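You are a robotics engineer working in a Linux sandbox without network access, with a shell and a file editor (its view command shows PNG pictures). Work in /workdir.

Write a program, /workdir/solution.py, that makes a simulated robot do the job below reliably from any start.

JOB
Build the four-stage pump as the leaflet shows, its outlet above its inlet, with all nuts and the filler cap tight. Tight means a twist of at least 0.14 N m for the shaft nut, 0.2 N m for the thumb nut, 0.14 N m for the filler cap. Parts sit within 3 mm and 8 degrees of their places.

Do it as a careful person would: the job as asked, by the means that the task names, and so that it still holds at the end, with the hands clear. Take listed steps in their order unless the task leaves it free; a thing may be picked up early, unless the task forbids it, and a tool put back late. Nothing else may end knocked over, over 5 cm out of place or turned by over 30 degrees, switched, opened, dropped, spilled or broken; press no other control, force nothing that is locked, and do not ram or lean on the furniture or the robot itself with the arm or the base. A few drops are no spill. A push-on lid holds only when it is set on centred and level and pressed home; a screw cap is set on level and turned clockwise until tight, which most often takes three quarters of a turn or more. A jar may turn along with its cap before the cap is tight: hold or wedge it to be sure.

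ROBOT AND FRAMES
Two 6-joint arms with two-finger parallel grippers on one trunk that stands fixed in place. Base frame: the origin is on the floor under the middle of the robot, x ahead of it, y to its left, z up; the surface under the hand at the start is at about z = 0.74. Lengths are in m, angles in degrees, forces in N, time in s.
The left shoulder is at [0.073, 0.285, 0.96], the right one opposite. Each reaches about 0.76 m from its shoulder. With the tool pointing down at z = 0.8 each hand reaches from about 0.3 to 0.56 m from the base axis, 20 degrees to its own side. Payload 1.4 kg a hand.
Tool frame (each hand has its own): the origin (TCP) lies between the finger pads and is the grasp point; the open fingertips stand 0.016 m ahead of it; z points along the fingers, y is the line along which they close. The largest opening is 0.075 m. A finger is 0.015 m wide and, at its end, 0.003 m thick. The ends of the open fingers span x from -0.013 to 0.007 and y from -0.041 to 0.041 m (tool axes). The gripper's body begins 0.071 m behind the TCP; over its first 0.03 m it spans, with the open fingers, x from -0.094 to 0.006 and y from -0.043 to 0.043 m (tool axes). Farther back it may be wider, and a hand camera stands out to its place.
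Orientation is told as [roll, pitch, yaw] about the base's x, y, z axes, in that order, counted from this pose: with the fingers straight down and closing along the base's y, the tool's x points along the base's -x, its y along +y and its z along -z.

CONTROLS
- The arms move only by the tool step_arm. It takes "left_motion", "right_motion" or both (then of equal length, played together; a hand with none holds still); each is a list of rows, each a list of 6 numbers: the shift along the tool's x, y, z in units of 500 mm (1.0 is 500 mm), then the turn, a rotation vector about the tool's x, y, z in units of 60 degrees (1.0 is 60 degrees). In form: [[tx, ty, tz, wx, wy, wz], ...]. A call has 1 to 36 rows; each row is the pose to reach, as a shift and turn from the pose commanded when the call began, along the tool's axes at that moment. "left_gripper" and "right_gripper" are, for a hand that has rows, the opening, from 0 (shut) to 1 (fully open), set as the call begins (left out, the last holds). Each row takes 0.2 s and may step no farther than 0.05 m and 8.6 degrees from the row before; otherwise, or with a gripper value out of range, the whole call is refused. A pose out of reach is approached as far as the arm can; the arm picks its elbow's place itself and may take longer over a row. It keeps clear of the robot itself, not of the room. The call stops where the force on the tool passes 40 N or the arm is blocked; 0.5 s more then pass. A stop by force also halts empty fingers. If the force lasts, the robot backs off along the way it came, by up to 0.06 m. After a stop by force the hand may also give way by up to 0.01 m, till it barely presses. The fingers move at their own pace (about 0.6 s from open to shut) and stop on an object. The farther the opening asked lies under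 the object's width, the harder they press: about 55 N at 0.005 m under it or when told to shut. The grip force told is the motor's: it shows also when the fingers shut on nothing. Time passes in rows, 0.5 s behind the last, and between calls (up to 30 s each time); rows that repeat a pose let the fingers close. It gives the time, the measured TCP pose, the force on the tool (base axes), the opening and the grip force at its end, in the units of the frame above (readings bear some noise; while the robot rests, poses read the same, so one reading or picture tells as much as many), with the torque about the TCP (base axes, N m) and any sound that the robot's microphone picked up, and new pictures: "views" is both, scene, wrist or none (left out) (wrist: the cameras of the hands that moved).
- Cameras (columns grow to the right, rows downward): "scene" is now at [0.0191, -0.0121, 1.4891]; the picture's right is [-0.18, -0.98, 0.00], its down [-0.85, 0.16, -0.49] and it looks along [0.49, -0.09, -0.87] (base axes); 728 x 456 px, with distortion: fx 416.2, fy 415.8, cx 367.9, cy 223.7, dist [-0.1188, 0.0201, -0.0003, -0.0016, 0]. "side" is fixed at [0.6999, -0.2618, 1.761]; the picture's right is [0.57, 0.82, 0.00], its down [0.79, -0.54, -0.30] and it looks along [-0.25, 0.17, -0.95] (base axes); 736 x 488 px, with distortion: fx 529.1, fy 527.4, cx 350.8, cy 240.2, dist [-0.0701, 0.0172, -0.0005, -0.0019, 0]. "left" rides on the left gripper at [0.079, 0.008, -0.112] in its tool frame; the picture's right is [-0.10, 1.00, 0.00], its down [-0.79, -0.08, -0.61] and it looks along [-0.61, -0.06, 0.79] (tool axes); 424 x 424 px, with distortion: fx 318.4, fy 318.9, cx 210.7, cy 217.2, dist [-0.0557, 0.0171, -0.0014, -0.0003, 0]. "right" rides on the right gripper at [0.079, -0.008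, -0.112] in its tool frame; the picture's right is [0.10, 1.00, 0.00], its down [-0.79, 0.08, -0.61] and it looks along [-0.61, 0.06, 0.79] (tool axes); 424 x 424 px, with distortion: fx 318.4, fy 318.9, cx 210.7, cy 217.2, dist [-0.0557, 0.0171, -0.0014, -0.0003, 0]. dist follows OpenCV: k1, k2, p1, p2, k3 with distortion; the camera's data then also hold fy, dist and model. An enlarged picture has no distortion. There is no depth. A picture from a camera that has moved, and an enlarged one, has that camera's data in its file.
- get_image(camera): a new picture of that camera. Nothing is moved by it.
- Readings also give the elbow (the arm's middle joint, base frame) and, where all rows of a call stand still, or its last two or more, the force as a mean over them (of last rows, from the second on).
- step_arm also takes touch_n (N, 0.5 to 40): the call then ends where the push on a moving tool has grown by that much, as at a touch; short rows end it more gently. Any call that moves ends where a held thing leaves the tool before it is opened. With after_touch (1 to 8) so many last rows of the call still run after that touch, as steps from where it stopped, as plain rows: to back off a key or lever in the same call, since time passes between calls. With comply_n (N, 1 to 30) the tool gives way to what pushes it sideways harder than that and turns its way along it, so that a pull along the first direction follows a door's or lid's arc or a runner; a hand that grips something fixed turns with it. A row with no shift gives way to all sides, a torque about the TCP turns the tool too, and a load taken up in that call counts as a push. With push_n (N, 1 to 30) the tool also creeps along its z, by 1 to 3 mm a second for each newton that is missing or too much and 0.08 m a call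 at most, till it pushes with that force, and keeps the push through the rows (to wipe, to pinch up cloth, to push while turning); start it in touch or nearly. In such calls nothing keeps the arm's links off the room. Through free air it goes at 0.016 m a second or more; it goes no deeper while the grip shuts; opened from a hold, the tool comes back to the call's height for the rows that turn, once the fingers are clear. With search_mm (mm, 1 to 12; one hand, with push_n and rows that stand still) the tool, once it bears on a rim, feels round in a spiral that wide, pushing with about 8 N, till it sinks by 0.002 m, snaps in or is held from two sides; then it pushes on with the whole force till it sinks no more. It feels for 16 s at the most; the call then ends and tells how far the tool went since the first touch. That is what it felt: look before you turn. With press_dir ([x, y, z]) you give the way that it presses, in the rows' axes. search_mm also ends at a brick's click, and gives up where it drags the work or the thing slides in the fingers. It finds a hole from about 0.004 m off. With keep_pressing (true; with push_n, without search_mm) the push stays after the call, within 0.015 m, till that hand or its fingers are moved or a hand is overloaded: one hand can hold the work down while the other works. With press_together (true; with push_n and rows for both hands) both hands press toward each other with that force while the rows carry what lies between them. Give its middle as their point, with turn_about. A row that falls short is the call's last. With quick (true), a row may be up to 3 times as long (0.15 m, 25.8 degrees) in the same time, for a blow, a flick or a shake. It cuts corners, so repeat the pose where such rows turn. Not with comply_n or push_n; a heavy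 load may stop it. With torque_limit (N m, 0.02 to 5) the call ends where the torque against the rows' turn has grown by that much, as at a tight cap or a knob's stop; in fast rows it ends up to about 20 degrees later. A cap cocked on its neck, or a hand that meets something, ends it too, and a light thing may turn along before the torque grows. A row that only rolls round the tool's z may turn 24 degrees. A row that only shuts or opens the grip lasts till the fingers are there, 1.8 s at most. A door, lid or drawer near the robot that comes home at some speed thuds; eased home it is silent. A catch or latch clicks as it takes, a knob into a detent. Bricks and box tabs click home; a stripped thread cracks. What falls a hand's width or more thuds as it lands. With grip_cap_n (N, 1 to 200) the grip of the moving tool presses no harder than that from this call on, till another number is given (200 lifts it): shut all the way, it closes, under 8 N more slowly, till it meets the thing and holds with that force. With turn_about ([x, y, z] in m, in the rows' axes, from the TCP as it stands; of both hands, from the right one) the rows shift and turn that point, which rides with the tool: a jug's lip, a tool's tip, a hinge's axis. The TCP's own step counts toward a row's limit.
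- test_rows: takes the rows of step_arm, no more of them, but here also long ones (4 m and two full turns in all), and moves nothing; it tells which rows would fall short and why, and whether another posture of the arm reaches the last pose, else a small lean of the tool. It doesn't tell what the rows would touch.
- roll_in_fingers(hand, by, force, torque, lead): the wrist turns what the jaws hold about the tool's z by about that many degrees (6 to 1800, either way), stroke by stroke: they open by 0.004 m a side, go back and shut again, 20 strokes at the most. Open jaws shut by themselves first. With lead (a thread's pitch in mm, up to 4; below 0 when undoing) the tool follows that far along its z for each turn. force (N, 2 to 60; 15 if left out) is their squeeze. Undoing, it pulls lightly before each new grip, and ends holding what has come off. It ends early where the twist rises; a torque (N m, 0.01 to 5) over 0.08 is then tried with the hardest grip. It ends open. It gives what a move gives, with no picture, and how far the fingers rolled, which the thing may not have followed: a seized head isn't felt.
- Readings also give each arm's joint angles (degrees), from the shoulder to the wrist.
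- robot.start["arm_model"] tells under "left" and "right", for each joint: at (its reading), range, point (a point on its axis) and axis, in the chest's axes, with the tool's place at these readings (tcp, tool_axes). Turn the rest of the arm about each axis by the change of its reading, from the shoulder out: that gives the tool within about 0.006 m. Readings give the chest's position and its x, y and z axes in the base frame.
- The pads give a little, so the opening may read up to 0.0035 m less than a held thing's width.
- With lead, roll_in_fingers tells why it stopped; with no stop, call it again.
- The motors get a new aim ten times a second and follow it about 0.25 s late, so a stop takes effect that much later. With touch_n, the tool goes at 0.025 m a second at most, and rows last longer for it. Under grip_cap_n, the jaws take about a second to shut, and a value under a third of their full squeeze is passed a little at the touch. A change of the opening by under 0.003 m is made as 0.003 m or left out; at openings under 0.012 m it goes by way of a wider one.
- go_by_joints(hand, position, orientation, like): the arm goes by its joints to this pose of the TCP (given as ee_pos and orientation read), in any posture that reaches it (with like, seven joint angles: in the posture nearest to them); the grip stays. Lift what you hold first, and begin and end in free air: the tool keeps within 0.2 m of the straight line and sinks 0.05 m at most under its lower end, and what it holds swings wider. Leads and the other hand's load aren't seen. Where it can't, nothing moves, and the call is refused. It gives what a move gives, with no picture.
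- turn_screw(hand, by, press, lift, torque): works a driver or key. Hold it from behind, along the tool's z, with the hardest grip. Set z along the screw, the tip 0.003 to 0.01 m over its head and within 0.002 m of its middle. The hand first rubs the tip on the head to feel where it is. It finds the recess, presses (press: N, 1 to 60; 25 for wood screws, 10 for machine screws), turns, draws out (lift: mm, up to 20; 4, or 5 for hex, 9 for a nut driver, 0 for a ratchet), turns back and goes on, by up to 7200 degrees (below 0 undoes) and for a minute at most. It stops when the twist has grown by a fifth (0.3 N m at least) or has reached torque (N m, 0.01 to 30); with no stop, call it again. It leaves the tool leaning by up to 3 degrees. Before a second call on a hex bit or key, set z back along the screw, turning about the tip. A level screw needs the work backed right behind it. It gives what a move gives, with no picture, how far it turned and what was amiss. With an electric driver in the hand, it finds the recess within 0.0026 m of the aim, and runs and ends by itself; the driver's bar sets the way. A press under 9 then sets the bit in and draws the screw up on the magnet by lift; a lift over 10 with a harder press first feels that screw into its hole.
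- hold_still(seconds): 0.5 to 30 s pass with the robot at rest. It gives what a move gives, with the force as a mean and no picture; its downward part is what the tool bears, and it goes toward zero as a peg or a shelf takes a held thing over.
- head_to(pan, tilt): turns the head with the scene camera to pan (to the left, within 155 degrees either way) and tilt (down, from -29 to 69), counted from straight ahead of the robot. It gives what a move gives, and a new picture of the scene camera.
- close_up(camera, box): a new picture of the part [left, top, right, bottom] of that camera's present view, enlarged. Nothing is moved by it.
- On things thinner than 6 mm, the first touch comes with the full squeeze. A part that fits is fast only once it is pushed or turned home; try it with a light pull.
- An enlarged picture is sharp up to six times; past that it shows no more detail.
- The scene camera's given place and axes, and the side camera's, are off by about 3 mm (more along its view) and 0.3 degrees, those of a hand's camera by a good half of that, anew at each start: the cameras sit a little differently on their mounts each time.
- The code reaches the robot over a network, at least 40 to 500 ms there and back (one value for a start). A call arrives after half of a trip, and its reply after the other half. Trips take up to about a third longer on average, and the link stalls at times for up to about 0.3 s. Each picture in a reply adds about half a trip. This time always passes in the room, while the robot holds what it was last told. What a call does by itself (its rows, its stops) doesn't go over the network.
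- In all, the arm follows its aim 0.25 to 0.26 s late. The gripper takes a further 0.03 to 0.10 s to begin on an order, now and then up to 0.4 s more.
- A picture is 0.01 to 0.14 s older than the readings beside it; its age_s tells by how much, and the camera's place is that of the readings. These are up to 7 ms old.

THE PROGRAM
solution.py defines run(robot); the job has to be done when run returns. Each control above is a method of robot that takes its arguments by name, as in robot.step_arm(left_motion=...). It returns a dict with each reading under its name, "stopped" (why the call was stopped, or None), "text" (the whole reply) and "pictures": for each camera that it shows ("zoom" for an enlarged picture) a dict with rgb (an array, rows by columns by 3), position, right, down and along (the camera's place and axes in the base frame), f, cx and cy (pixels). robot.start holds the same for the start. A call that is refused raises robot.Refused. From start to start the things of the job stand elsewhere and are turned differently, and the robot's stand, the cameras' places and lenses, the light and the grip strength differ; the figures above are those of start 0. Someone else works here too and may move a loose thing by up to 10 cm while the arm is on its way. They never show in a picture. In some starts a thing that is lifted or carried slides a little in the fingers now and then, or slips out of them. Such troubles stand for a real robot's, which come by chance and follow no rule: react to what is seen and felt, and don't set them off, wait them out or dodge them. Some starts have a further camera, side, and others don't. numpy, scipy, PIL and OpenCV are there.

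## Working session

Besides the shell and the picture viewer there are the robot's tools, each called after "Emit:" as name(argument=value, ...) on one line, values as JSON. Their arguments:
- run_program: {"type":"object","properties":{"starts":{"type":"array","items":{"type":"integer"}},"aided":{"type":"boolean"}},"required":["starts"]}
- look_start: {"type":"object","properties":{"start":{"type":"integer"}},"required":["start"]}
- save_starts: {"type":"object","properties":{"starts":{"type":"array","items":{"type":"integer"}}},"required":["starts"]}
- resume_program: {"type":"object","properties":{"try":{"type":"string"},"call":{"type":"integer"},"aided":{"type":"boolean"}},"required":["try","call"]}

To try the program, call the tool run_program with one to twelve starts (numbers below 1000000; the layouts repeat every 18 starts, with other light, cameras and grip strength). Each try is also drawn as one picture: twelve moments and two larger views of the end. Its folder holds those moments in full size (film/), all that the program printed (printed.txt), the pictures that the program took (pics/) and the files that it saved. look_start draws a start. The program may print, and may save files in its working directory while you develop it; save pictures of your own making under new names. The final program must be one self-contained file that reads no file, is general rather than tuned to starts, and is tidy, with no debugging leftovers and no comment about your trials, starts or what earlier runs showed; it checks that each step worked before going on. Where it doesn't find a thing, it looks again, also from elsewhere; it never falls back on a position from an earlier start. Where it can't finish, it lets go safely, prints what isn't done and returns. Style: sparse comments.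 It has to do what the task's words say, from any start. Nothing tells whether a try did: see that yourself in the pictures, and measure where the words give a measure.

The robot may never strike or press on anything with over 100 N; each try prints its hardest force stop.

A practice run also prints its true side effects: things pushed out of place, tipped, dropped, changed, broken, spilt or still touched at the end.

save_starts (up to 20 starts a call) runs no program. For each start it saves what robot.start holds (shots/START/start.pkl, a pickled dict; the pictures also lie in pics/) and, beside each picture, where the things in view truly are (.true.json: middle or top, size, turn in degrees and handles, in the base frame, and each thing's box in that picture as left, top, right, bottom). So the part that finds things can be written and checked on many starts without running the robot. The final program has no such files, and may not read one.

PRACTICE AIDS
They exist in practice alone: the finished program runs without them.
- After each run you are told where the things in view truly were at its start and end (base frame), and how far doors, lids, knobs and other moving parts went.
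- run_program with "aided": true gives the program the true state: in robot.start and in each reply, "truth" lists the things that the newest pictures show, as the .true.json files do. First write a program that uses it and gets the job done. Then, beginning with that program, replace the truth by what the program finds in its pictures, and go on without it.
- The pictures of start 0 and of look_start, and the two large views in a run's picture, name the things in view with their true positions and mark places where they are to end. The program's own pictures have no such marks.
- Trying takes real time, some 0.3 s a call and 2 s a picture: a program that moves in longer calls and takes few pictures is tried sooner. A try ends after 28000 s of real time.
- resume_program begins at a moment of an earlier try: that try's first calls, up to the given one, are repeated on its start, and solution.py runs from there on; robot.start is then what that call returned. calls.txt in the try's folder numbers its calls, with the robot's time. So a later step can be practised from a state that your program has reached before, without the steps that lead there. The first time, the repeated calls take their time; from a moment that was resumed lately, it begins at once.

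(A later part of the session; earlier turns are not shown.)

```bash
cd /workdir; cat src/c_models.py src/d_arm.py
```

```text
# ---------------------------------------------------------------- shapes, in mm

MM = 0.001
NEAR, FAR, ROUND = 0, 180, None

# A finger along its length (tool z): its thickness and its far edge (tool x); the near edge is straight.
FINGER = np.array([[15.2, 2.63, -6], [10, 3.64, -10], [0, 5.42, -18], [-10, 7.11, -25], [-20, 10.96, -32],
                   [-35, 17.36, -50], [-55, 23, -85]])
FINGER_NEAR = 6.0
FINGER_INNER = np.array([[14, -6.2], [10, -9.75], [3, -16.2], [-6, -22.3], [-16, -28.6]])

# Pump frame: origin on the table under the shaft, x away from the robot.
PUMP = SimpleNamespace(
    fixture_x=66.1, fixture_y=78.1, fixture_low=8.6, fixture_top=8.0, screw_x=58.0, screw_y=70.0, screw_r=4.25,
    screw_top=9.8, plate_x=49.05, plate_y=61.4, plate_low=11.4, plate_top=17.9, body_r=32.8, body_top=53.0,
    ring_outer=24.4, ring_low=54.15, ring_inner=20.7, ring_top=57.55, inlet_x=49.4, inlet_z=34.15, inlet_r=10.8,
    rod_y=50.0, rod_r=3.75, rod_thread=178.7, rod_top=197.2, thread_r=3.72, tip_r=2.6, hex_r=5.72, hex_top=136.0,
    shaft_thread=143.05, shaft_top=154.45)

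IMPELLER = SimpleNamespace(
    disc_r=23.5, disc_top=2.25, hub_r=9.1, hub_top=12.0, hex_r=6.1, vane_at=29.4, vane_sweep=4.16, vane_curl=-0.017,
    vane_top=9.1, vane_half=0.9, vane_end=22.3)

HEAD = SimpleNamespace(
    body_r=28.7, shoulder=21.0, top_r=25.95, top=23.65, ear_y=50.0, ear_r=11.8, ear_low=14.15, hole_r=4.4,
    arm_half=9.9, boss_r=12.3, boss_top=32.3, neck_r=8.95, neck_tip=7.9, neck_top=40.0, port_x=46.0, port_z=13.2,
    port_r=10.35)

# Turned parts: rims as (radius, height, the half that shows), walls as (radius, low, high), knurl as (lobes, depth).
TURNED = {
    "seal": ([[11.72, 11, ROUND], [6.3, 11, ROUND], [12.04, 8.27, NEAR], [11.96, 0.1, NEAR]],
             [[12, 8.5, 10.7], [12, 0.3, 2.5]], None),
    "sleeve": ([[9.06, 11.8, FAR], [9.61, 11.39, NEAR], [7.02, 12.04, NEAR], [6.1, 10.91, FAR], [9.58, 0.42, NEAR]],
               [[9.5, 1, 11]], None),
    "collar": ([[8.88, 7.8, FAR], [9.08, 7.79, NEAR], [5.28, 8.08, NEAR], [4.46, 7.1, FAR], [9.01, 0.22, NEAR]],
               [[9, 0.6, 7.4]], None),
    "diffuser": ([[29.02, 0.23, NEAR], [29.07, 23.62, NEAR], [23.46, 28, ROUND], [21.73, 28.3, FAR],
                  [10.4, 28.05, ROUND], [12.09, 28.03, NEAR]], [[29, 1, 23]], None),
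    "shaft nut": ([[8.88, 14, ROUND], [9.74, 13.21, NEAR], [4.54, 14, ROUND], [9.74, 0.3, NEAR]],
                  [[9.6, 1, 13]], [14, 0.029]),
    "thumb nut": ([[12.85, 14, FAR], [13.1, 13.7, NEAR], [4.6, 14.07, ROUND], [13.1, 4.25, NEAR]],
                  [[12.98, 5, 13.5]], [16, 0.031]),
    "cap": ([[13.31, 14, ROUND], [14.59, 12.85, NEAR], [14.6, 0.3, NEAR]], [[14.47, 1, 12.5]], [18, 0.034]),
}


def in_metres(edges):
    return np.vstack(edges) * ([MM] * 3 + [1] * 8)


def polyline(points, channel=ANY, sign=0, n=1):
    """Edges along a chain of points that has its outside on the right, seen from above."""
    a, b = np.repeat(points[:-1], n, axis=0), np.repeat(points[1:], n, axis=0)
    share = np.tile((np.arange(n) + 0.5) / n, len(points) - 1)[:, None]
    return edge_points(a + share * (b - a), unit(b - a), unit(np.cross(b - a, UP)), channel, sign)


def turned_edges(kind, eye):
    rims, walls, knurl = TURNED[kind]
    eye = eye / MM
    edges = [flanks([0, 0], r, low, high, eye, n=int(high - low) // 2 + 2) for r, low, high in walls]
    for r, z, half in rims:
        if knurl:
            k = np.arange(2 * knurl[0] + 1)
            rim = polyline(r * (1 - knurl[1] * (k % 2))[:, None] * toward(k * 180 / knurl[0]) + z * UP)
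        else:
            rim = ring(z * UP, r, n=40)
        shown = half is ROUND or np.abs(wrap(bearing(rim) - bearing(eye) - half)) < 80
        edges.append(rim[shown].reshape(-1, rim.shape[1]))
    return in_metres(edges)


def impeller_edges(eye):
    d, eye = IMPELLER, eye / MM
    front = bearing(eye)
    edges = [ring([0, 0, 0], d.disc_r, n=24, middle=front, half=85), ring(d.disc_top * UP, d.disc_r, n=16, middle=front, half=70),
             ring(d.hub_top * UP, d.hub_r, LIGHT, -1, 30),
             polyline(d.hex_r * toward(np.arange(7) * 60) + d.hub_top * UP, LIGHT, 1, 4)]
    r = np.linspace(10.5, d.vane_end, 7)[:, None]
    for k in range(6):
        spine = r * toward(60 * k + d.vane_at + (r[:, 0] - 16) * (d.vane_sweep + d.vane_curl * (r[:, 0] - 16)))
        side = unit(np.cross(np.gradient(spine, axis=0), UP)) * d.vane_half
        spine = spine + d.vane_top * UP
        edges += [polyline(spine + side, LIGHT, -1), polyline((spine - side)[::-1], LIGHT, -1)]
    return unhidden(in_metres(edges), eye * MM, [np.array([0, 0, d.hub_r, 0, d.hub_top]) * MM])


def head_solids():
    d = HEAD
    cylinders = [[0, 0, d.body_r, 0, d.shoulder], [0, 0, d.top_r, 0, d.top], [0, 0, d.boss_r, 0, d.boss_top],
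                 [0, 0, d.neck_r, 0, d.neck_top - 1], [0, d.ear_y, d.ear_r, d.ear_low, d.top],
                 [0, -d.ear_y, d.ear_r, d.ear_low, d.top]]
    boxes = [[[-d.arm_half, -d.ear_y, d.ear_low], [d.arm_half, d.ear_y, d.top]],
             [[1 - d.port_x, -8, d.port_z - 8], [0, 8, d.port_z + 8]]]
    return np.array(cylinders) * MM, np.array(boxes) * MM


def head_edges(eye):
    d, eye = HEAD, eye / MM
    front = bearing(eye)
    edges = [ring([0, 0, 0], d.body_r, GREEN, -1, 20, front, 80), flanks([0, 0], d.body_r, 1, d.shoulder - 1, eye, GREEN, -1, 6),
             ring(d.top * UP, d.top_r, ANY, 0, 16, 180, 60), ring(d.top * UP, d.top_r, ANY, 0, 16, 0, 60),
             ring(d.neck_top * UP, d.neck_tip, ANY, 0, 14, front + 180, 70), ring(d.boss_top * UP, d.neck_r, GREEN, 1, 10, front, 70),
             flanks([0, 0], d.neck_r, d.boss_top + 1, d.neck_top - 1, eye, ANY, 0, 3),
             ring(d.boss_top * UP, d.boss_r, ANY, 0, 12, front, 70)]
    for s in (-1, 1):
        ear = np.array([0, s * d.ear_y, 0])
        edges += [ring(ear + d.top * UP, d.ear_r, ANY, 0, 22, 90 * s, 115), ring(ear + d.top * UP, d.hole_r, ANY, 0, 14),
                  ring(ear + d.ear_low * UP, d.ear_r, ANY, 0, 12, bearing(eye - ear), 80),
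                  flanks(ear, d.ear_r, d.ear_low + 1, d.top - 1, eye, GREEN, -1, 3)]
        edges += [line([x, s * 29, d.top], [x, s * 42, d.top], [x, 0, 0], n=5) for x in (-d.arm_half, d.arm_half)]
        across = s * unit(np.cross(eye - d.port_z * UP, EYE[0]))
        rim = d.port_z * UP + d.port_r * across
        edges.append(line(rim - [31, 0, 0], rim - [d.port_x - 2, 0, 0], across, GREEN, -1, 6))
    edges.append(ring([-d.port_x, 0, d.port_z], d.port_r - 0.5, ANY, 0, 20, axes=EYE[1:]))
    return unhidden(in_metres(edges), eye * MM, *head_solids())


def part_edges(kind):
    return {"impeller": impeller_edges, "head": head_edges}.get(kind) or (lambda eye: turned_edges(kind, eye))


def base_solids():
    d = PUMP
    cylinders = [[0, 0, d.body_r, 0, d.body_top], [0, 0, 5, 0, d.hex_top]]
    boxes = [[[1 - d.inlet_x, -13, d.inlet_z - 11], [0, 13, d.inlet_z + 11]],
             [[1 - d.plate_x, 1 - d.plate_y, d.plate_low], [d.plate_x - 1, d.plate_y - 1, d.plate_top - 1]]]
    for s in (-1, 1):
        cylinders += [[0, s * d.rod_y, d.rod_r, 0, d.rod_top - 2], [0, s * d.rod_y, 8, 0, d.plate_top + 16]]
        boxes += [[[s * 56 - 7, -18, 0], [s * 56 + 7, 18, 20]], [[-16, s * 68 - 7, 0], [16, s * 68 + 7, 20]]]
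    return np.array(cylinders) * MM, np.array(boxes) * MM


def base_edges(eye):
    d, eye = PUMP, eye / MM
    front = bearing(eye)
    edges = []
    for s in (-1, 1):
        for half, low, top, channel, sign, n in (([d.plate_x, d.plate_y], d.plate_low, d.plate_top, GREEN, -1, 20),
                                                 ([d.fixture_x, d.fixture_y], d.fixture_low, d.fixture_top, WARM, 1, 16)):
            for i in (0, 1):
                middle = s * half[i] * EYE[i] + (low if eye[i] * s > half[i] else top) * UP
                reach = (half[1 - i] - 4) * EYE[1 - i]
                edges.append(line(middle - reach, middle + reach, s * EYE[i], channel, sign, n))
        edges += [ring([s * d.screw_x, y, d.screw_top], d.screw_r, LIGHT, 1, 8) for y in (-d.screw_y, d.screw_y)]
        rod = np.array([0, s * d.rod_y, 0])
        edges.append(flanks(rod, d.rod_r, 40, d.rod_thread - 2, eye, n=24))
    for y, low, top in ((0, d.shaft_thread, d.shaft_top), (d.rod_y, d.rod_thread, d.rod_top), (-d.rod_y, d.rod_thread, d.rod_top)):
        facing = bearing(eye - [0, y, 0])
        edges += [flanks([0, y], d.thread_r, low + 1, top - 2, eye, n=4), ring([0, y, top], d.tip_r, ANY, 0, 6, facing + 180, 55),
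                  ring([0, y, low], d.rod_r, ANY, 0, 4, facing, 55)]
    corners = d.hex_r * toward(30 + 60 * np.arange(6))
    order = np.argsort(wrap(bearing(corners - eye) - front - 180))
    edges += [line(c + 60 * UP, c + (d.hex_top - 1) * UP, c, n=16) for c in corners[order[[0, -1]]]]
    edges += [ring(d.ring_low * UP, d.ring_outer, GREEN, 1, 20, front, 73), ring(d.ring_top * UP, d.ring_inner, GREEN, -1, 20, front, 73),
              ring(d.body_top * UP, d.body_r, ANY, 0, 24, front + 180, 75), flanks([0, 0], d.body_r, 28, d.body_top - 3, eye, n=5),
              ring([-d.inlet_x, 0, d.inlet_z], d.inlet_r, RED, -1, 24, axes=EYE[1:])]
    return unhidden(in_metres(edges), eye * MM, *base_solids())


def finger_edges(width):
    edges = []
    for s in (-1, 1):
        outer = np.c_[np.full(6, FINGER_NEAR), s * (width / MM / 2 + FINGER[:6, 1]), FINGER[:6, 0]]
        inner = np.c_[FINGER_INNER[:, 1], np.full(5, s * width / MM / 2), FINGER_INNER[:, 0]]
        edges += [line(a, b, [0, s, 0], LIGHT, 1, 5) for a, b in zip(outer[:-1], outer[1:])]
        edges += [line(a, b, [0, -s, 0], LIGHT, 1, 5) for a, b in zip(inner[:-1], inner[1:])]
        edges.append(line(outer[0] - [0, s * 2, 0], outer[0], UP, LIGHT, 1, 4))
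    edges = in_metres(edges)
    return lambda eye: edges


def finger_solids(width):
    """Convex pieces of the hand that show in its own camera."""
    stations = np.array([[[x, width / MM / 2 + y, z] for x in (FINGER_NEAR, far) for y in (0, thick)]
                         for z, thick, far in FINGER])
    pieces = [stations[k:k + 2].reshape(-1, 3) * [1, s, 1] for k in range(len(stations) - 1) for s in (-1, 1)]
    rail = np.array([[x, y, z] for x in (-94, 6) for y in (-70, 70) for z in (-60, -80)])
    return [piece * MM for piece in pieces + [rail]]


@lru_cache(maxsize=None)
def hand_balls(width_mm):
    """Balls (x, y, z, radius) that fill the hand; the fingers' come first."""
    balls = []
    for z in (13, 7, 0, -8, -17, -28, -40, -50):
        thick, far = (np.interp(-z, -FINGER[:, 0], FINGER[:, k]) for k in (1, 2))
        r = thick / 2
        for x in np.linspace(FINGER_NEAR - r, far + r, 4):
            balls += [[x, s * (width_mm / 2 + r), z, r] for s in (-1, 1)]
    balls += [[x, y, -70, 11] for x in np.linspace(-83, -5, 6) for y in np.linspace(-33, 33, 5)]
    balls += [[-44, 0, z, 33] for z in (-100, -125, -150)] + [[-44, 0, -175, 45], [-80, 0, -88, 17]]
    balls += [[x, 0, -112, 9] for x in (-5, 10, 25, 40, 55)] + [[86, y, -120, 14] for y in (-8, 8)]
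    return np.array(balls) * MM


FINGER_BALLS = 64


# ---------------------------------------------------------------- the arms

def between(a, b, shares):
    """Poses on the straight way from pose a to pose b."""
    shares = np.asarray(shares, float)[:, None]
    return a[0] + shares * (b[0] - a[0]), rotation(shares * rotvec(b[1] @ a[1].T)) @ a[1]


def resampled(way, marks):
    return np.array([np.interp(marks, np.arange(len(way)), joint) for joint in way.T]).T


class Arm:
    """One arm, moved in true coordinates by way of an error model learnt from its camera."""

    # Joint offsets, sag, shift and turn of the arm's base, shift and turn of the tool.
    SPREAD = np.r_[np.array([0.7, 0.7, 0.7, 4, 2.5, 3, 0.5, 0.5, 1, 0.5]) * DEG,
                   [0.015] * 3, [0.4 * DEG] * 3, [0.003] * 3, [0.7 * DEG] * 3]
    STICTION = np.array([0.12, 0.33, 0.22, 0.2, 0.25, 0.22]) * DEG
    STIFFNESS = np.array([80, 80, 80, 15, 15, 15])

    def __init__(self, robot, hand):
        self.robot, self.hand = robot, hand
        self.side = 1 if hand == "left" else -1
        self.link = Linkage(robot.start, hand)
        self.errors = np.zeros(len(self.SPREAD))
        self.doubt = np.diag(self.SPREAD)
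        self.sightings = []
        self.finger_shift = np.zeros(3)
        self.read(robot.start)
        self.lens = View(robot.start["pictures"][hand])
        self.mount = self.lens.seen_from(*self.link.forward(self.q))
        self.aim = self.q
        self.home = self.link.inverse(np.array([0.22, 0.47 * self.side, 0.98]), leaning(30 * self.side, 20))
        self.held = None

    def read(self, reply):
        turn = Rotation.from_euler("xyz", reply[self.hand + "_orientation"], degrees=True).as_matrix()
        self.q = self.link.refined(self.link.from_readings(reply[self.hand + "_joint angles"]),
                                   reply[self.hand + "_ee_pos"], turn @ FLIP)
        self.width = reply[self.hand + "_width"]
        self.force = np.array(reply[self.hand + "_ft_force"])
        self.torque = np.array(reply[self.hand + "_ft_torque"])
        return reply

    @staticmethod
    def bend(q, e):
        pitch = np.cumsum(q[..., 1:4], axis=-1)
        sag = np.zeros(q.shape)
        sag[..., 1:4] = e[6:9] * np.sin(pitch + [0, np.pi / 2, 0])
        sag[..., 4] = e[9] * np.cos(pitch[..., 2]) * np.sin(q[..., 4])
        return e[:6] + sag

    def pose(self, q=None, errors=None):
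        """True pose of the tool at these readings."""
        q = self.q if q is None else q
        e = self.errors if errors is None else errors
        p, R = self.link.forward(q + self.bend(q, e))
        R = R @ rotation(e[19:22])
        p = p + R @ (e[16:19] + self.finger_shift) - self.link.base
        tilt = rotation(e[13:16])
        return self.link.base + e[10:13] + apply(tilt, p), tilt @ R

    def angles(self, p, R):
        """Readings at which the tool truly has this pose."""
        e = self.errors
        back = rotation(-e[13:16])
        R = back @ R
        p = apply(back, p - self.link.base - e[10:13]) + self.link.base - R @ (e[16:19] + self.finger_shift)
        true = self.link.inverse(p, R @ rotation(-e[19:22]))
        return true - self.bend(true - self.bend(true - e[:6], e), e)

    def margin(self, p, R):
        return self.link.margin(self.angles(p, R))

    def camera(self, q=None, errors=None):
        p, R = self.pose(q, errors)
        return p + R @ (self.mount[0] - self.finger_shift), R @ self.mount[1]

    def look(self, points):
        """An enlarged picture of the points, placed where the camera truly is."""
        box = self.lens.box_round(points, self.camera())
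        view = View(self.robot.close_up(camera=self.hand, box=box)["pictures"]["zoom"])
        axes = view.R @ self.mount[1].T
        self.q = self.link.refined(self.q, view.p - axes @ self.mount[0], axes)
        view.p, view.R = self.camera()
        p, R = self.pose()
        for solid in finger_solids(self.width):
            view.cover(p + solid @ R.T)
        return view

    def find_fingers(self):
        """Measures where the open fingers lie before the camera."""
        p, R = self.pose()
        view = self.look(p + box_points([-0.005, 0, 0], [0.005, 0.047, 0.016]) @ R.T)
        view.mask[:] = 0
        p, R = self.pose()
        fit = fit_model(view, finger_edges(self.width), p, R, slack(2, 0.17))
        if fit.score > 0.55:
            self.finger_shift = self.finger_shift + (fit.t - p) @ R
        return fit.score > 0.55

    def misjudged(self, q, errors, t):
        """The twist by which a thing at t would seem off if the errors were these."""
        (p, R), (p1, R1) = self.camera(q), self.camera(q, errors)
        turn = R @ R1.T
        return np.r_[p + turn @ (t - p1) - t, rotvec(turn)]

    def uncertainty(self, t):
        """One-sigma twists of a thing at t as this arm's camera sees it."""
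        B = np.array([self.misjudged(self.q, self.errors + 0.01 * d, t) / 0.01 for d in self.doubt.T]).T
        return np.linalg.cholesky(B @ B.T + slack(0.6, 0.15) ** 2)

    def learn(self, view, fit, t, R):
        """Refines the error model from a fit of a thing whose true pose is (t, R)."""
        weight = np.linalg.inv(np.linalg.cholesky(fit.cov + slack(0.4, 0.12) ** 2))
        self.sightings.append((self.q, (fit.t - view.p) @ view.R, view.R.T @ fit.R, t, R, weight))

        def residuals(x):
            rows = []
            for q, seen_t, seen_R, t, R, weight in self.sightings:
                p, axes = self.camera(q, x * self.SPREAD)
                rows.append(weight @ np.r_[p + axes @ seen_t - t, rotvec(axes @ seen_R @ R.T)])
            return np.concatenate(rows)

        x = self.errors / self.SPREAD
        for round_ in range(3):
            r = residuals(x)
            J = np.array([residuals(x + 1e-3 * d) - r for d in np.eye(len(x))]).T / 1e-3
            weights = 1 / np.sqrt(1 + (r / 3) ** 2) if round_ else np.ones(len(r))
            H = (J * weights[:, None]).T @ J + np.eye(len(x))
            x = x - np.linalg.solve(H, J.T @ (weights * r) + x)
        self.errors = x * self.SPREAD
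        self.doubt = self.SPREAD[:, None] * np.linalg.cholesky(np.linalg.inv(H))
        return np.abs(residuals(x)).max()

    def nearest(self, p, R):
        """The posture at this place with the least extra lean."""
        tilts = rotation(np.outer(np.arange(0, 41, 2) * -DEG, np.cross(UP, unit((p - self.link.base) * [1, 1, 0]))))
        q = self.angles(p, tilts @ R)
        margins = self.link.margin(q)
        return q[np.argmax(margins.clip(max=2))]

    def send(self, aims, grip=None, **options):
        """Plays joint aims as rows; tells whether they ran to the end."""
        for k in range(0, len(aims), 36):
            p0, R0 = self.link.forward(self.aim)
            p, R = self.link.forward(aims[k:k + 36])
            rows = np.c_[(p - p0) @ R0 / 0.5, rotvec(R0.T @ R) / DEG / 60]
            order = {self.hand + "_motion": rows.tolist(), **options}
            if grip is not None:
                order[self.hand + "_gripper"] = float(np.clip(grip / 0.075, 0, 1))
            self.reply = self.read(self.robot.step_arm(**order))
            if self.reply["stopped"] or "out of reach" in self.reply["text"]:
                self.aim = self.q
                return False
            self.aim = aims[k:k + 36][-1]
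        return True

    def with_lead(self, way, keep):
        """Aims that lead each joint by as much as its friction and the load hold it back."""
        if self.held:
            heights = self.link.forward(way[:, None] + 1e-3 * np.vstack([np.zeros(6), np.eye(6)]))[0][..., 2]
            way = way + (heights[:, 1:] - heights[:, :1]) / 1e-3 * self.held.size.weight / self.STIFFNESS
        lead = np.clip(self.aim - way[0], -keep * self.STICTION, keep * self.STICTION)
        aims = way + np.linspace(1, 0, len(way))[:, None] * (self.aim - way[0] - lead)
        aims[0] += lead
        for k, step in enumerate(np.diff(way, axis=0), 1):
            full = np.sign(step) * np.maximum(self.STICTION, np.sign(step) * lead)
            lead = lead + np.clip(full - lead, -10 * np.abs(step), 10 * np.abs(step))
            aims[k] += lead
        return np.clip(aims, self.link.limits[:, 0] + 0.005, self.link.limits[:, 1] - 0.005)

    def follow(self, path, speed=0.2, spin=38.0, keep=1.0, **options):
        """Goes through joint postures, in m/s and degrees/s, easing into the last."""
        way = np.vstack([self.q, path])
        if np.isnan(way).any():
            raise Trouble("a pose is out of reach")
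        way = self.with_lead(resampled(way, np.linspace(0, len(way) - 1, 12 * len(way))), keep)
        p, R = self.link.forward(way)
        turns = np.linalg.norm(rotvec(R[:-1].transpose(0, 2, 1) @ R[1:]), axis=1) / DEG
        rows = np.r_[0, np.cumsum(np.maximum(np.linalg.norm(np.diff(p, axis=0), axis=1) / speed, turns / spin))] / 0.2
        paces = np.r_[np.ones(int(rows[-1]) + 1), 0.4, 0.1]
        marks = np.interp(np.cumsum(paces) / paces.sum() * rows[-1], rows, np.arange(len(rows)))
        return self.send(resampled(way, marks), **options)

    def straight(self, p, R=None, **options):
        start = self.pose()
        goal = p, start[1] if R is None else R
        return self.follow(self.angles(*between(start, goal, np.linspace(0, 1, 7)[1:])), **options)

    def settle(self, p, R, within=0.0007, tries=4):
        """Nudges the tool to a pose, with the first three joints alone once its turn is right."""
        for _ in range(tries):
            here, axes = self.pose()
            if np.linalg.norm(rotvec(axes @ R.T)) > 0.9 * DEG:
                goal = self.angles(p, R)
            elif np.linalg.norm((here - p) * [1, 1, 0.6]) > within:
                J = (self.pose(self.q + 1e-3 * np.eye(6)[:3])[0] - here).T / 1e-3
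                goal = self.q + np.r_[np.linalg.solve(J.T @ J + 1e-4 * EYE, J.T @ (p - here)), 0, 0, 0]
            else:
                break
            self.follow(goal, speed=0.012, keep=4.0)
        return np.linalg.norm(self.pose()[0] - p)

    def grip(self, width, **options):
        self.send(self.aim[None], grip=width, **options)
        return self.width

    def holds(self, size):
        return abs(self.width - 2 * size.waist + 0.001) < 0.004

    def jump(self, q):
        """Goes to a posture by the joints, which also makes the aim known again."""
        p, R = self.link.forward(q)
        angles = Rotation.from_matrix(R @ FLIP).as_euler("xyz", degrees=True)
        self.read(self.robot.go_by_joints(hand=self.hand, position=p.tolist(), orientation=angles.tolist()))
        self.aim = q
```

```bash
cd /workdir; cat src/e_bench.py src/f_plan.py
```

```text
# ---------------------------------------------------------------- what stands where

def kind(radius, height, waist, tips, period=360.0, weight=0.0):
    """A part's size, the radius where it is gripped, the fingertips' height there, and its symmetry."""
    return SimpleNamespace(radius=radius * MM, height=height * MM, waist=waist * MM, tips=tips * MM, period=period,
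                           opening=(2 * waist + 11) * MM, release=(2 * waist + (6 if waist > 20 else 11)) * MM,
                           squeeze=(2 * waist - 8) * MM, weight=weight)


KINDS = {
    "seal": kind(12, 11, 12, 2), "sleeve": kind(9.5, 12, 9.5, 2.5), "collar": kind(9, 8, 9, 1.5),
    "impeller": kind(23.5, 12, 23.5, 1.5, 60), "diffuser": kind(29, 28, 29, 17, weight=0.45), "head": kind(29, 40, 12.3, 26.5, weight=2.1),
    "shaft nut": kind(9.7, 14, 9.7, 4, 360 / 14), "thumb nut": kind(13, 14, 13, 4, 360 / 16, 0.3),
    "cap": kind(14.6, 14, 14.6, 3, 360 / 18, 0.3),
}
CORNER = np.array([0.004, 0.0, 0.0155])


class Part:
    def __init__(self, name, t, R=EYE):
        self.name, self.t, self.R = name, np.array(t, float), R

    @property
    def size(self):
        return KINDS[self.name]

    @property
    def yaw(self):
        return bearing(self.R[:, 0])

    def outline(self, margin=0.0):
        """Points round the part, for framing a picture."""
        r = self.size.radius
        flat = [r * toward(a) for a in range(0, 360, 45)]
        if self.name == "head":
            flat += [np.array(v) * MM for v in ([-47, 0, 0], [0, 63, 0], [0, -63, 0])]
        flat = np.array(flat) + margin * unit(np.array(flat))
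        return self.t + np.vstack([flat - margin / 2 * UP, flat + (self.size.height + margin / 2) * UP]) @ self.R.T

    def blocks(self):
        """Upright rounded boxes: x, y, half length, half width, yaw, rounding, top."""
        x, y, z = self.t
        if self.name != "head":
            return [[x, y, 0, 0, 0, self.size.radius, z + self.size.height]]
        port = self.t - 0.03 * self.R[:, 0]
        top = z + HEAD.top * MM
        return [[x, y, 0, 0, 0, 0.029, top], [x, y, 0, 0.05, self.yaw, 0.012, top], [x, y, 0, 0, 0, 0.0123, z + 0.04],
                [port[0], port[1], 0.016, 0.011, self.yaw, 0, top]]

    def balls(self):
        """Balls that fill the part."""
        r = min(self.size.radius, self.size.height / 2)
        spots = (self.size.radius - r) * toward(np.arange(0, 360, 45)) + r * UP
        if self.name == "head":
            r, spots = 0.013, np.vstack([0.016 * toward(np.arange(0, 360, 45)), [[-0.035, 0, 0], [0, 0.05, 0.006], [0, -0.05, 0.006]]]) + 0.013 * UP
        return np.c_[self.t + spots @ self.R.T, np.full(len(spots), r)]

    def solids(self):
        """Cylinders and boxes that hide what lies behind, in the part's own frame."""
        if self.name == "head":
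            return head_solids()
        tiers = {"impeller": [(22, 9), (9.1, 12)], "diffuser": [(29, 23.6), (23.4, 28)]}.get(self.name)
        tiers = np.array(tiers) * MM if tiers else [(self.size.radius * 0.96, self.size.height)]
        return np.array([[0, 0, r, 0, top] for r, top in tiers]), np.zeros((0, 2, 3))


def grasp_pose(name, t, heading, lean):
    """The tool's pose with its fingertips beside a part that stands at t."""
    R = leaning(heading, lean)
    short = (3.1 - 0.06 * np.asarray(lean, float)[..., None]) * MM
    return t + KINDS[name].tips * UP - short * toward(heading) - R @ CORNER, R


def gaps(points, radii, blocks):
    """Least distance from each ball to the blocks."""
    x, y, long, wide, yaw, rounding, top = np.asarray(blocks, np.float32).T
    points = points.astype(np.float32)
    dx, dy, above = points[..., :1] - x, points[..., 1:2] - y, points[..., 2:] - top
    c, s = np.cos(yaw * np.float32(DEG)), np.sin(yaw * np.float32(DEG))
    beside = np.hypot((np.abs(dx * c + dy * s) - long).clip(min=0), (np.abs(dy * c - dx * s) - wide).clip(min=0)) - rounding
    outside = np.hypot(beside.clip(min=0), above.clip(min=0))
    return (outside + np.maximum(beside, above).clip(max=0)).min(-1) - radii


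class Bench:
    """The pump, the loose parts and the tray."""

    def __init__(self, t, R):
        self.t, self.R = t, R
        self.level = t[2]
        self.loose, self.built, self.tray = [], [], []

    def at(self, y, z):
        return self.t + self.R @ [0, y, z]

    @property
    def yaw(self):
        return bearing(self.R[:, 0])

    def solids(self):
        """What the built parts hide, in the pump's frame."""
        cylinders, boxes = [np.zeros((0, 5))], [np.zeros((0, 2, 3))]
        for part in self.built:
            t = (part.t - self.t) @ self.R
            own = part.solids()
            cylinders.append(own[0] + [t[0], t[1], 0, t[2], t[2]])
            boxes.append(own[1] + t)
        return np.vstack(cylinders), np.vstack(boxes)

    def edges(self):
        """Edge model of the pump as far as it is built."""
        solids = self.solids()
        large = [((part.t - self.t) @ self.R, part_edges(part.name)) for part in self.built if part.name in ("diffuser", "head")]

        def edges(eye):
            parts = [model(eye - t) + np.r_[t, np.zeros(8)] for t, model in large[-2:]]
            return unhidden(np.vstack([base_edges(eye)] + parts), eye, *solids)
        return edges

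    def edges_of(self, part, pump):
        """Edge model of a part on the pump, without what the pump hides."""
        t, R = (part.t - pump.t) @ pump.R, pump.R.T @ part.R
        cylinders, boxes = (np.vstack(pair) for pair in zip(base_solids(), self.solids()))

        def edges(eye):
            E = part_edges(part.name)(eye)
            return unhidden(np.c_[t + E[:, :3] @ R.T, E], t + R @ eye, cylinders, boxes, 0.001)[:, 3:]
        return edges

    def blocks(self, without=None):
        d, yaw = PUMP, self.yaw
        pump = [[0, 0, d.fixture_x, d.fixture_y, 0, 22], [0, 0, 0, 0, d.body_r, d.ring_top], [-30, 0, 20, 13, 0, 48],
                [0, 0, 0, 0, d.hex_r, d.shaft_top]] + [[0, s * d.rod_y, 0, 0, 4, d.rod_top] for s in (-1, 1)]
        blocks = [[*(self.t + self.R @ [x, y, 0])[:2], long, wide, yaw, r, self.level + top]
                  for x, y, long, wide, r, top in np.array(pump) * MM]
        return blocks + [b for part in self.loose + self.built if part is not without for b in part.blocks()]

    def clearance(self, p, R, width, without=None, load=None):
        """Least gap round the hand; the fingers may come close to the table and the tray."""
        balls = hand_balls(round(width / MM))
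        if load is not None:
            balls = np.vstack([balls, load])
        points = p[..., None, :] + balls[:, :3] @ np.swapaxes(R, -1, -2)
        low, high = points.reshape(-1, 3).min(0) - 0.07, points.reshape(-1, 3).max(0) + 0.07
        blocks = [b for b in self.blocks(without) if b[6] > low[2] and (np.array(b[:2]) > low[:2] - 0.08).all()
                  and (np.array(b[:2]) < high[:2] + 0.08).all()]
        floor = self.tray + [[0, 0, 9, 9, 0, 0, self.level]]
        least = gaps(points[..., FINGER_BALLS:, :], balls[FINGER_BALLS:, 3], floor).min(-1)
        return np.minimum(least, gaps(points, balls[:, 3], blocks).min(-1)) if blocks else least

    def strain(self, arm, p, R, width, without=None, load=None, least=0.003):
        """Cost of poses from their nearness to joint limits and to things; infinite where they can't be had."""
        margin = arm.margin(p, R)
        cost = np.full(margin.shape, np.inf)
        ok = margin > 1.0
        if ok.any():
            gap = self.clearance(np.broadcast_to(p, ok.shape + (3,))[ok], R[ok], width, without, load)
            cost[ok] = np.where(gap > least, 3 * np.exp(-margin[ok] / 3) + 6 * np.exp(-np.abs(gap) / 0.005), np.inf)
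        return cost


# ---------------------------------------------------------------- the steps and how to reach them

def step(name, seat, post=PUMP.shaft_top, y=0.0, yaw=None, thread=0.0, torque=None):
    """A part's place: its foot's height when seated, when it meets its post, and when it meets the thread."""
    return SimpleNamespace(name=name, seat=seat * MM, entry=post * MM, rest=(seat + thread) * MM, y=y * MM, yaw=yaw,
                           torque=torque)


def leaflet_steps():
    steps = [step("seal", 47.3)]
    for rise in (0, 24, 48):
        steps += [step("impeller", 58 + rise, yaw=30), step("sleeve", 70 + rise), step("diffuser", 53 + rise)]
    steps += [step("impeller", 130, yaw=30), step("shaft nut", 142, thread=8, torque=0.25), step("diffuser", 125, 157),
              step("head", 149, PUMP.rod_top - HEAD.ear_low, yaw=0)]
    steps += [step("collar", 173, PUMP.rod_top, s * PUMP.rod_y) for s in (1, -1)]
    steps += [step("thumb nut", 181, PUMP.rod_top, s * PUMP.rod_y, thread=7.7, torque=0.35) for s in (1, -1)]
    return steps + [step("cap", 181.3, 189, thread=4, torque=0.25)]


STEPS = leaflet_steps()
LEANS = np.arange(20, 58, 2.5)[:, None]
HEADINGS = np.arange(-130, 131, 5.0)
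HOVER = 0.01


def longest_run(flags):
    """First and last index of the longest run of true flags."""
    edges = np.flatnonzero(np.diff(np.r_[0, flags, 0])).reshape(-1, 2)
    first, end = edges[np.argmax(edges[:, 1] - edges[:, 0])] if len(edges) else (0, 1)
    return first, end - 1


class Planner:
    """Weighs arms, leans and headings; costs are tables of lean by heading."""

    def __init__(self, bench, arms):
        self.bench, self.arms = bench, arms
        self.headings = bench.yaw + HEADINGS

    def grip_costs(self, arm, part, spot=None):
        """Cost of having the fingers round a part where it stands, or at another spot."""
        t = part.t if spot is None else spot
        askew = self.headings - bearing(t - arm.link.base)
        near = np.abs(askew) < (80 if part.name == "head" else 65)
        p, R = grasp_pose(part.name, t, self.headings[near], LEANS)
        cost = np.full((len(LEANS), len(askew)), np.inf)
        cost[:, near] = self.bench.strain(arm, p, R, part.size.opening, part)
        cost[:, near] += 4 * (arm.margin(p + (part.size.height + 0.005) * UP, R) < 0.5)
        return cost + (askew / 50) ** 2

    def place_costs(self, arm, place):
        """Cost of bringing a part onto its post, and the height down to which the hand can take it."""
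        size, bench = KINDS[place.name], self.bench
        lowest = np.full((len(LEANS), len(HEADINGS)), np.inf)
        going = np.ones(lowest.shape, bool) & (np.abs(self.headings - bearing(bench.t - arm.link.base)) < 70)
        strains = []
        for z in np.linspace(place.entry + HOVER, place.rest, 3 + int((place.entry - place.rest) / 0.012)):
            strain = np.full(lowest.shape, np.inf)
            p, R = grasp_pose(place.name, bench.at(place.y, z), self.headings, LEANS)
            strain[going] = bench.strain(arm, p[going], R[going], size.release, least=0.001)
            needed = z > place.entry - 0.035
            going &= strain < (np.inf if needed else 3.2)
            lowest[going] = z
            if needed:
                strains.append(strain)
        fall = (lowest - place.rest) * (250 if place.name == "diffuser" else 50)
        return 2 * np.mean(strains, axis=0) + fall + (HEADINGS / 45) ** 2, lowest

    def pairing(self, arm, part, first, second, turn):
        """The best lean, and headings at both ends that turn the part by as much as asked."""
        cost = first[:, :, None] + second[:, None, :] + (LEANS[..., None] - 20) / 40
        excess = np.zeros(cost.shape[1:]) if turn is None else wrap(HEADINGS - HEADINGS[:, None] - turn, part.size.period)
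        cost[:, np.abs(excess) > 2.501] = np.inf
        i, j, k = np.unravel_index(cost.argmin(), cost.shape)
        return SimpleNamespace(cost=cost[i, j, k], arm=arm, part=part, lean=LEANS[i, 0], turn=turn, cell=(i, k),
                               pick=self.headings[j] + excess[j, k], place=self.headings[k], spot=None)

    def turn_for(self, part, place):
        return None if place.yaw is None else self.bench.yaw + place.yaw - part.yaw

    def direct(self, place, parts, arms):
        """The best way of one of these parts straight to its place."""
        plans = []
        for arm in arms:
            costs, lowest = self.place_costs(arm, place)
            for part in parts:
                plans.append(self.pairing(arm, part, self.grip_costs(arm, part), costs, self.turn_for(part, place)))
                plans[-1].lowest = lowest[plans[-1].cell]
        return min(plans, key=lambda plan: plan.cost)

    def free_spots(self, part):
        """Roomy places on the table near the robot."""
        bench = self.bench
        x, y = np.meshgrid(np.arange(0.36, 0.58, 0.03), np.arange(-0.33, 0.34, 0.03))
        spots = np.c_[x.ravel(), y.ravel(), np.full(x.size, bench.level)]
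        room = gaps(spots, np.ptp(part.outline(), axis=0)[:2].max() / 2, bench.blocks(part) + bench.tray)
        chosen = []
        for k in np.argsort(-room.clip(max=0.06) + 0.05 * np.linalg.norm(spots - bench.t + [0.05, 0, 0], axis=1)):
            if room[k] > 0.02 and all(np.linalg.norm(spots[k] - other) > 0.055 for other in chosen):
                chosen.append(spots[k])
        return chosen[:14]

    def staged(self, place, part):
        """The best first leg of a way that sets the part down and takes it anew."""
        picks = {arm: self.grip_costs(arm, part) for arm in self.arms}
        places = {arm: self.place_costs(arm, place)[0] for arm in self.arms}
        whole = self.turn_for(part, place) if part.name == "head" else None
        best, least = None, np.inf
        for spot in self.free_spots(part):
            there = {arm: self.grip_costs(arm, part, spot) for arm in self.arms}
            for turn in [None] if whole is None else np.arange(-120, 121, 30.0):
                first = min((self.pairing(arm, part, picks[arm], there[arm], turn) for arm in self.arms), key=lambda plan: plan.cost)
                rest = None if whole is None else whole - turn
                total = first.cost + min(self.pairing(arm, part, there[arm], places[arm], rest).cost for arm in self.arms)
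                if total < least:
                    best, least, first.spot = first, total, spot
        return best, least

    def best(self, place, parts):
        plan = self.direct(place, parts, self.arms)
        least = plan.cost - 1.5
        for part in parts if plan.cost > 7 else []:
            leg, total = self.staged(place, part)
            if total < least:
                plan, least = leg, total
        return plan

    def refined(self, plan, place):
        """The plan made anew for the part as the hand's camera has found it."""
        arm, part = plan.arm, plan.part
        if plan.spot is None:
            return self.direct(place, [part], [arm])
        leg = self.pairing(arm, part, self.grip_costs(arm, part), self.grip_costs(arm, part, plan.spot), plan.turn)
        leg.spot = plan.spot
        return leg

    def turning_room(self, arm, place, leans):
        """Which headings leave room for the hand all the way down a thread."""
        free = True
        for z in (place.rest + 0.003, place.seat):
            p, R = grasp_pose(place.name, self.bench.at(place.y, z), self.headings, leans)
            gap = self.bench.clearance(p + 0.003 * UP, R, KINDS[place.name].opening)
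            free = free & (arm.margin(p, R) > 4) & (gap > 0.005)
        return free

    def strokes(self, place, at_hand):
        """The arm, lean and headings with the longest stroke for turning a nut."""
        options = []
        for arm in self.arms:
            for lean, free in zip(LEANS[:, 0], self.turning_room(arm, place, LEANS)):
                first, last = self.headings[list(longest_run(free))]
                middle = np.clip(self.bench.yaw, first + 75, last - 75) if last - first > 150 else (first + last) / 2
                half = min(last - first, 150) / 2
                options.append((2 * half * (1 if arm is at_hand else 0.75) - lean, arm, lean, middle + half, middle - half))
        return max(options, key=lambda option: option[0])[1:]
```

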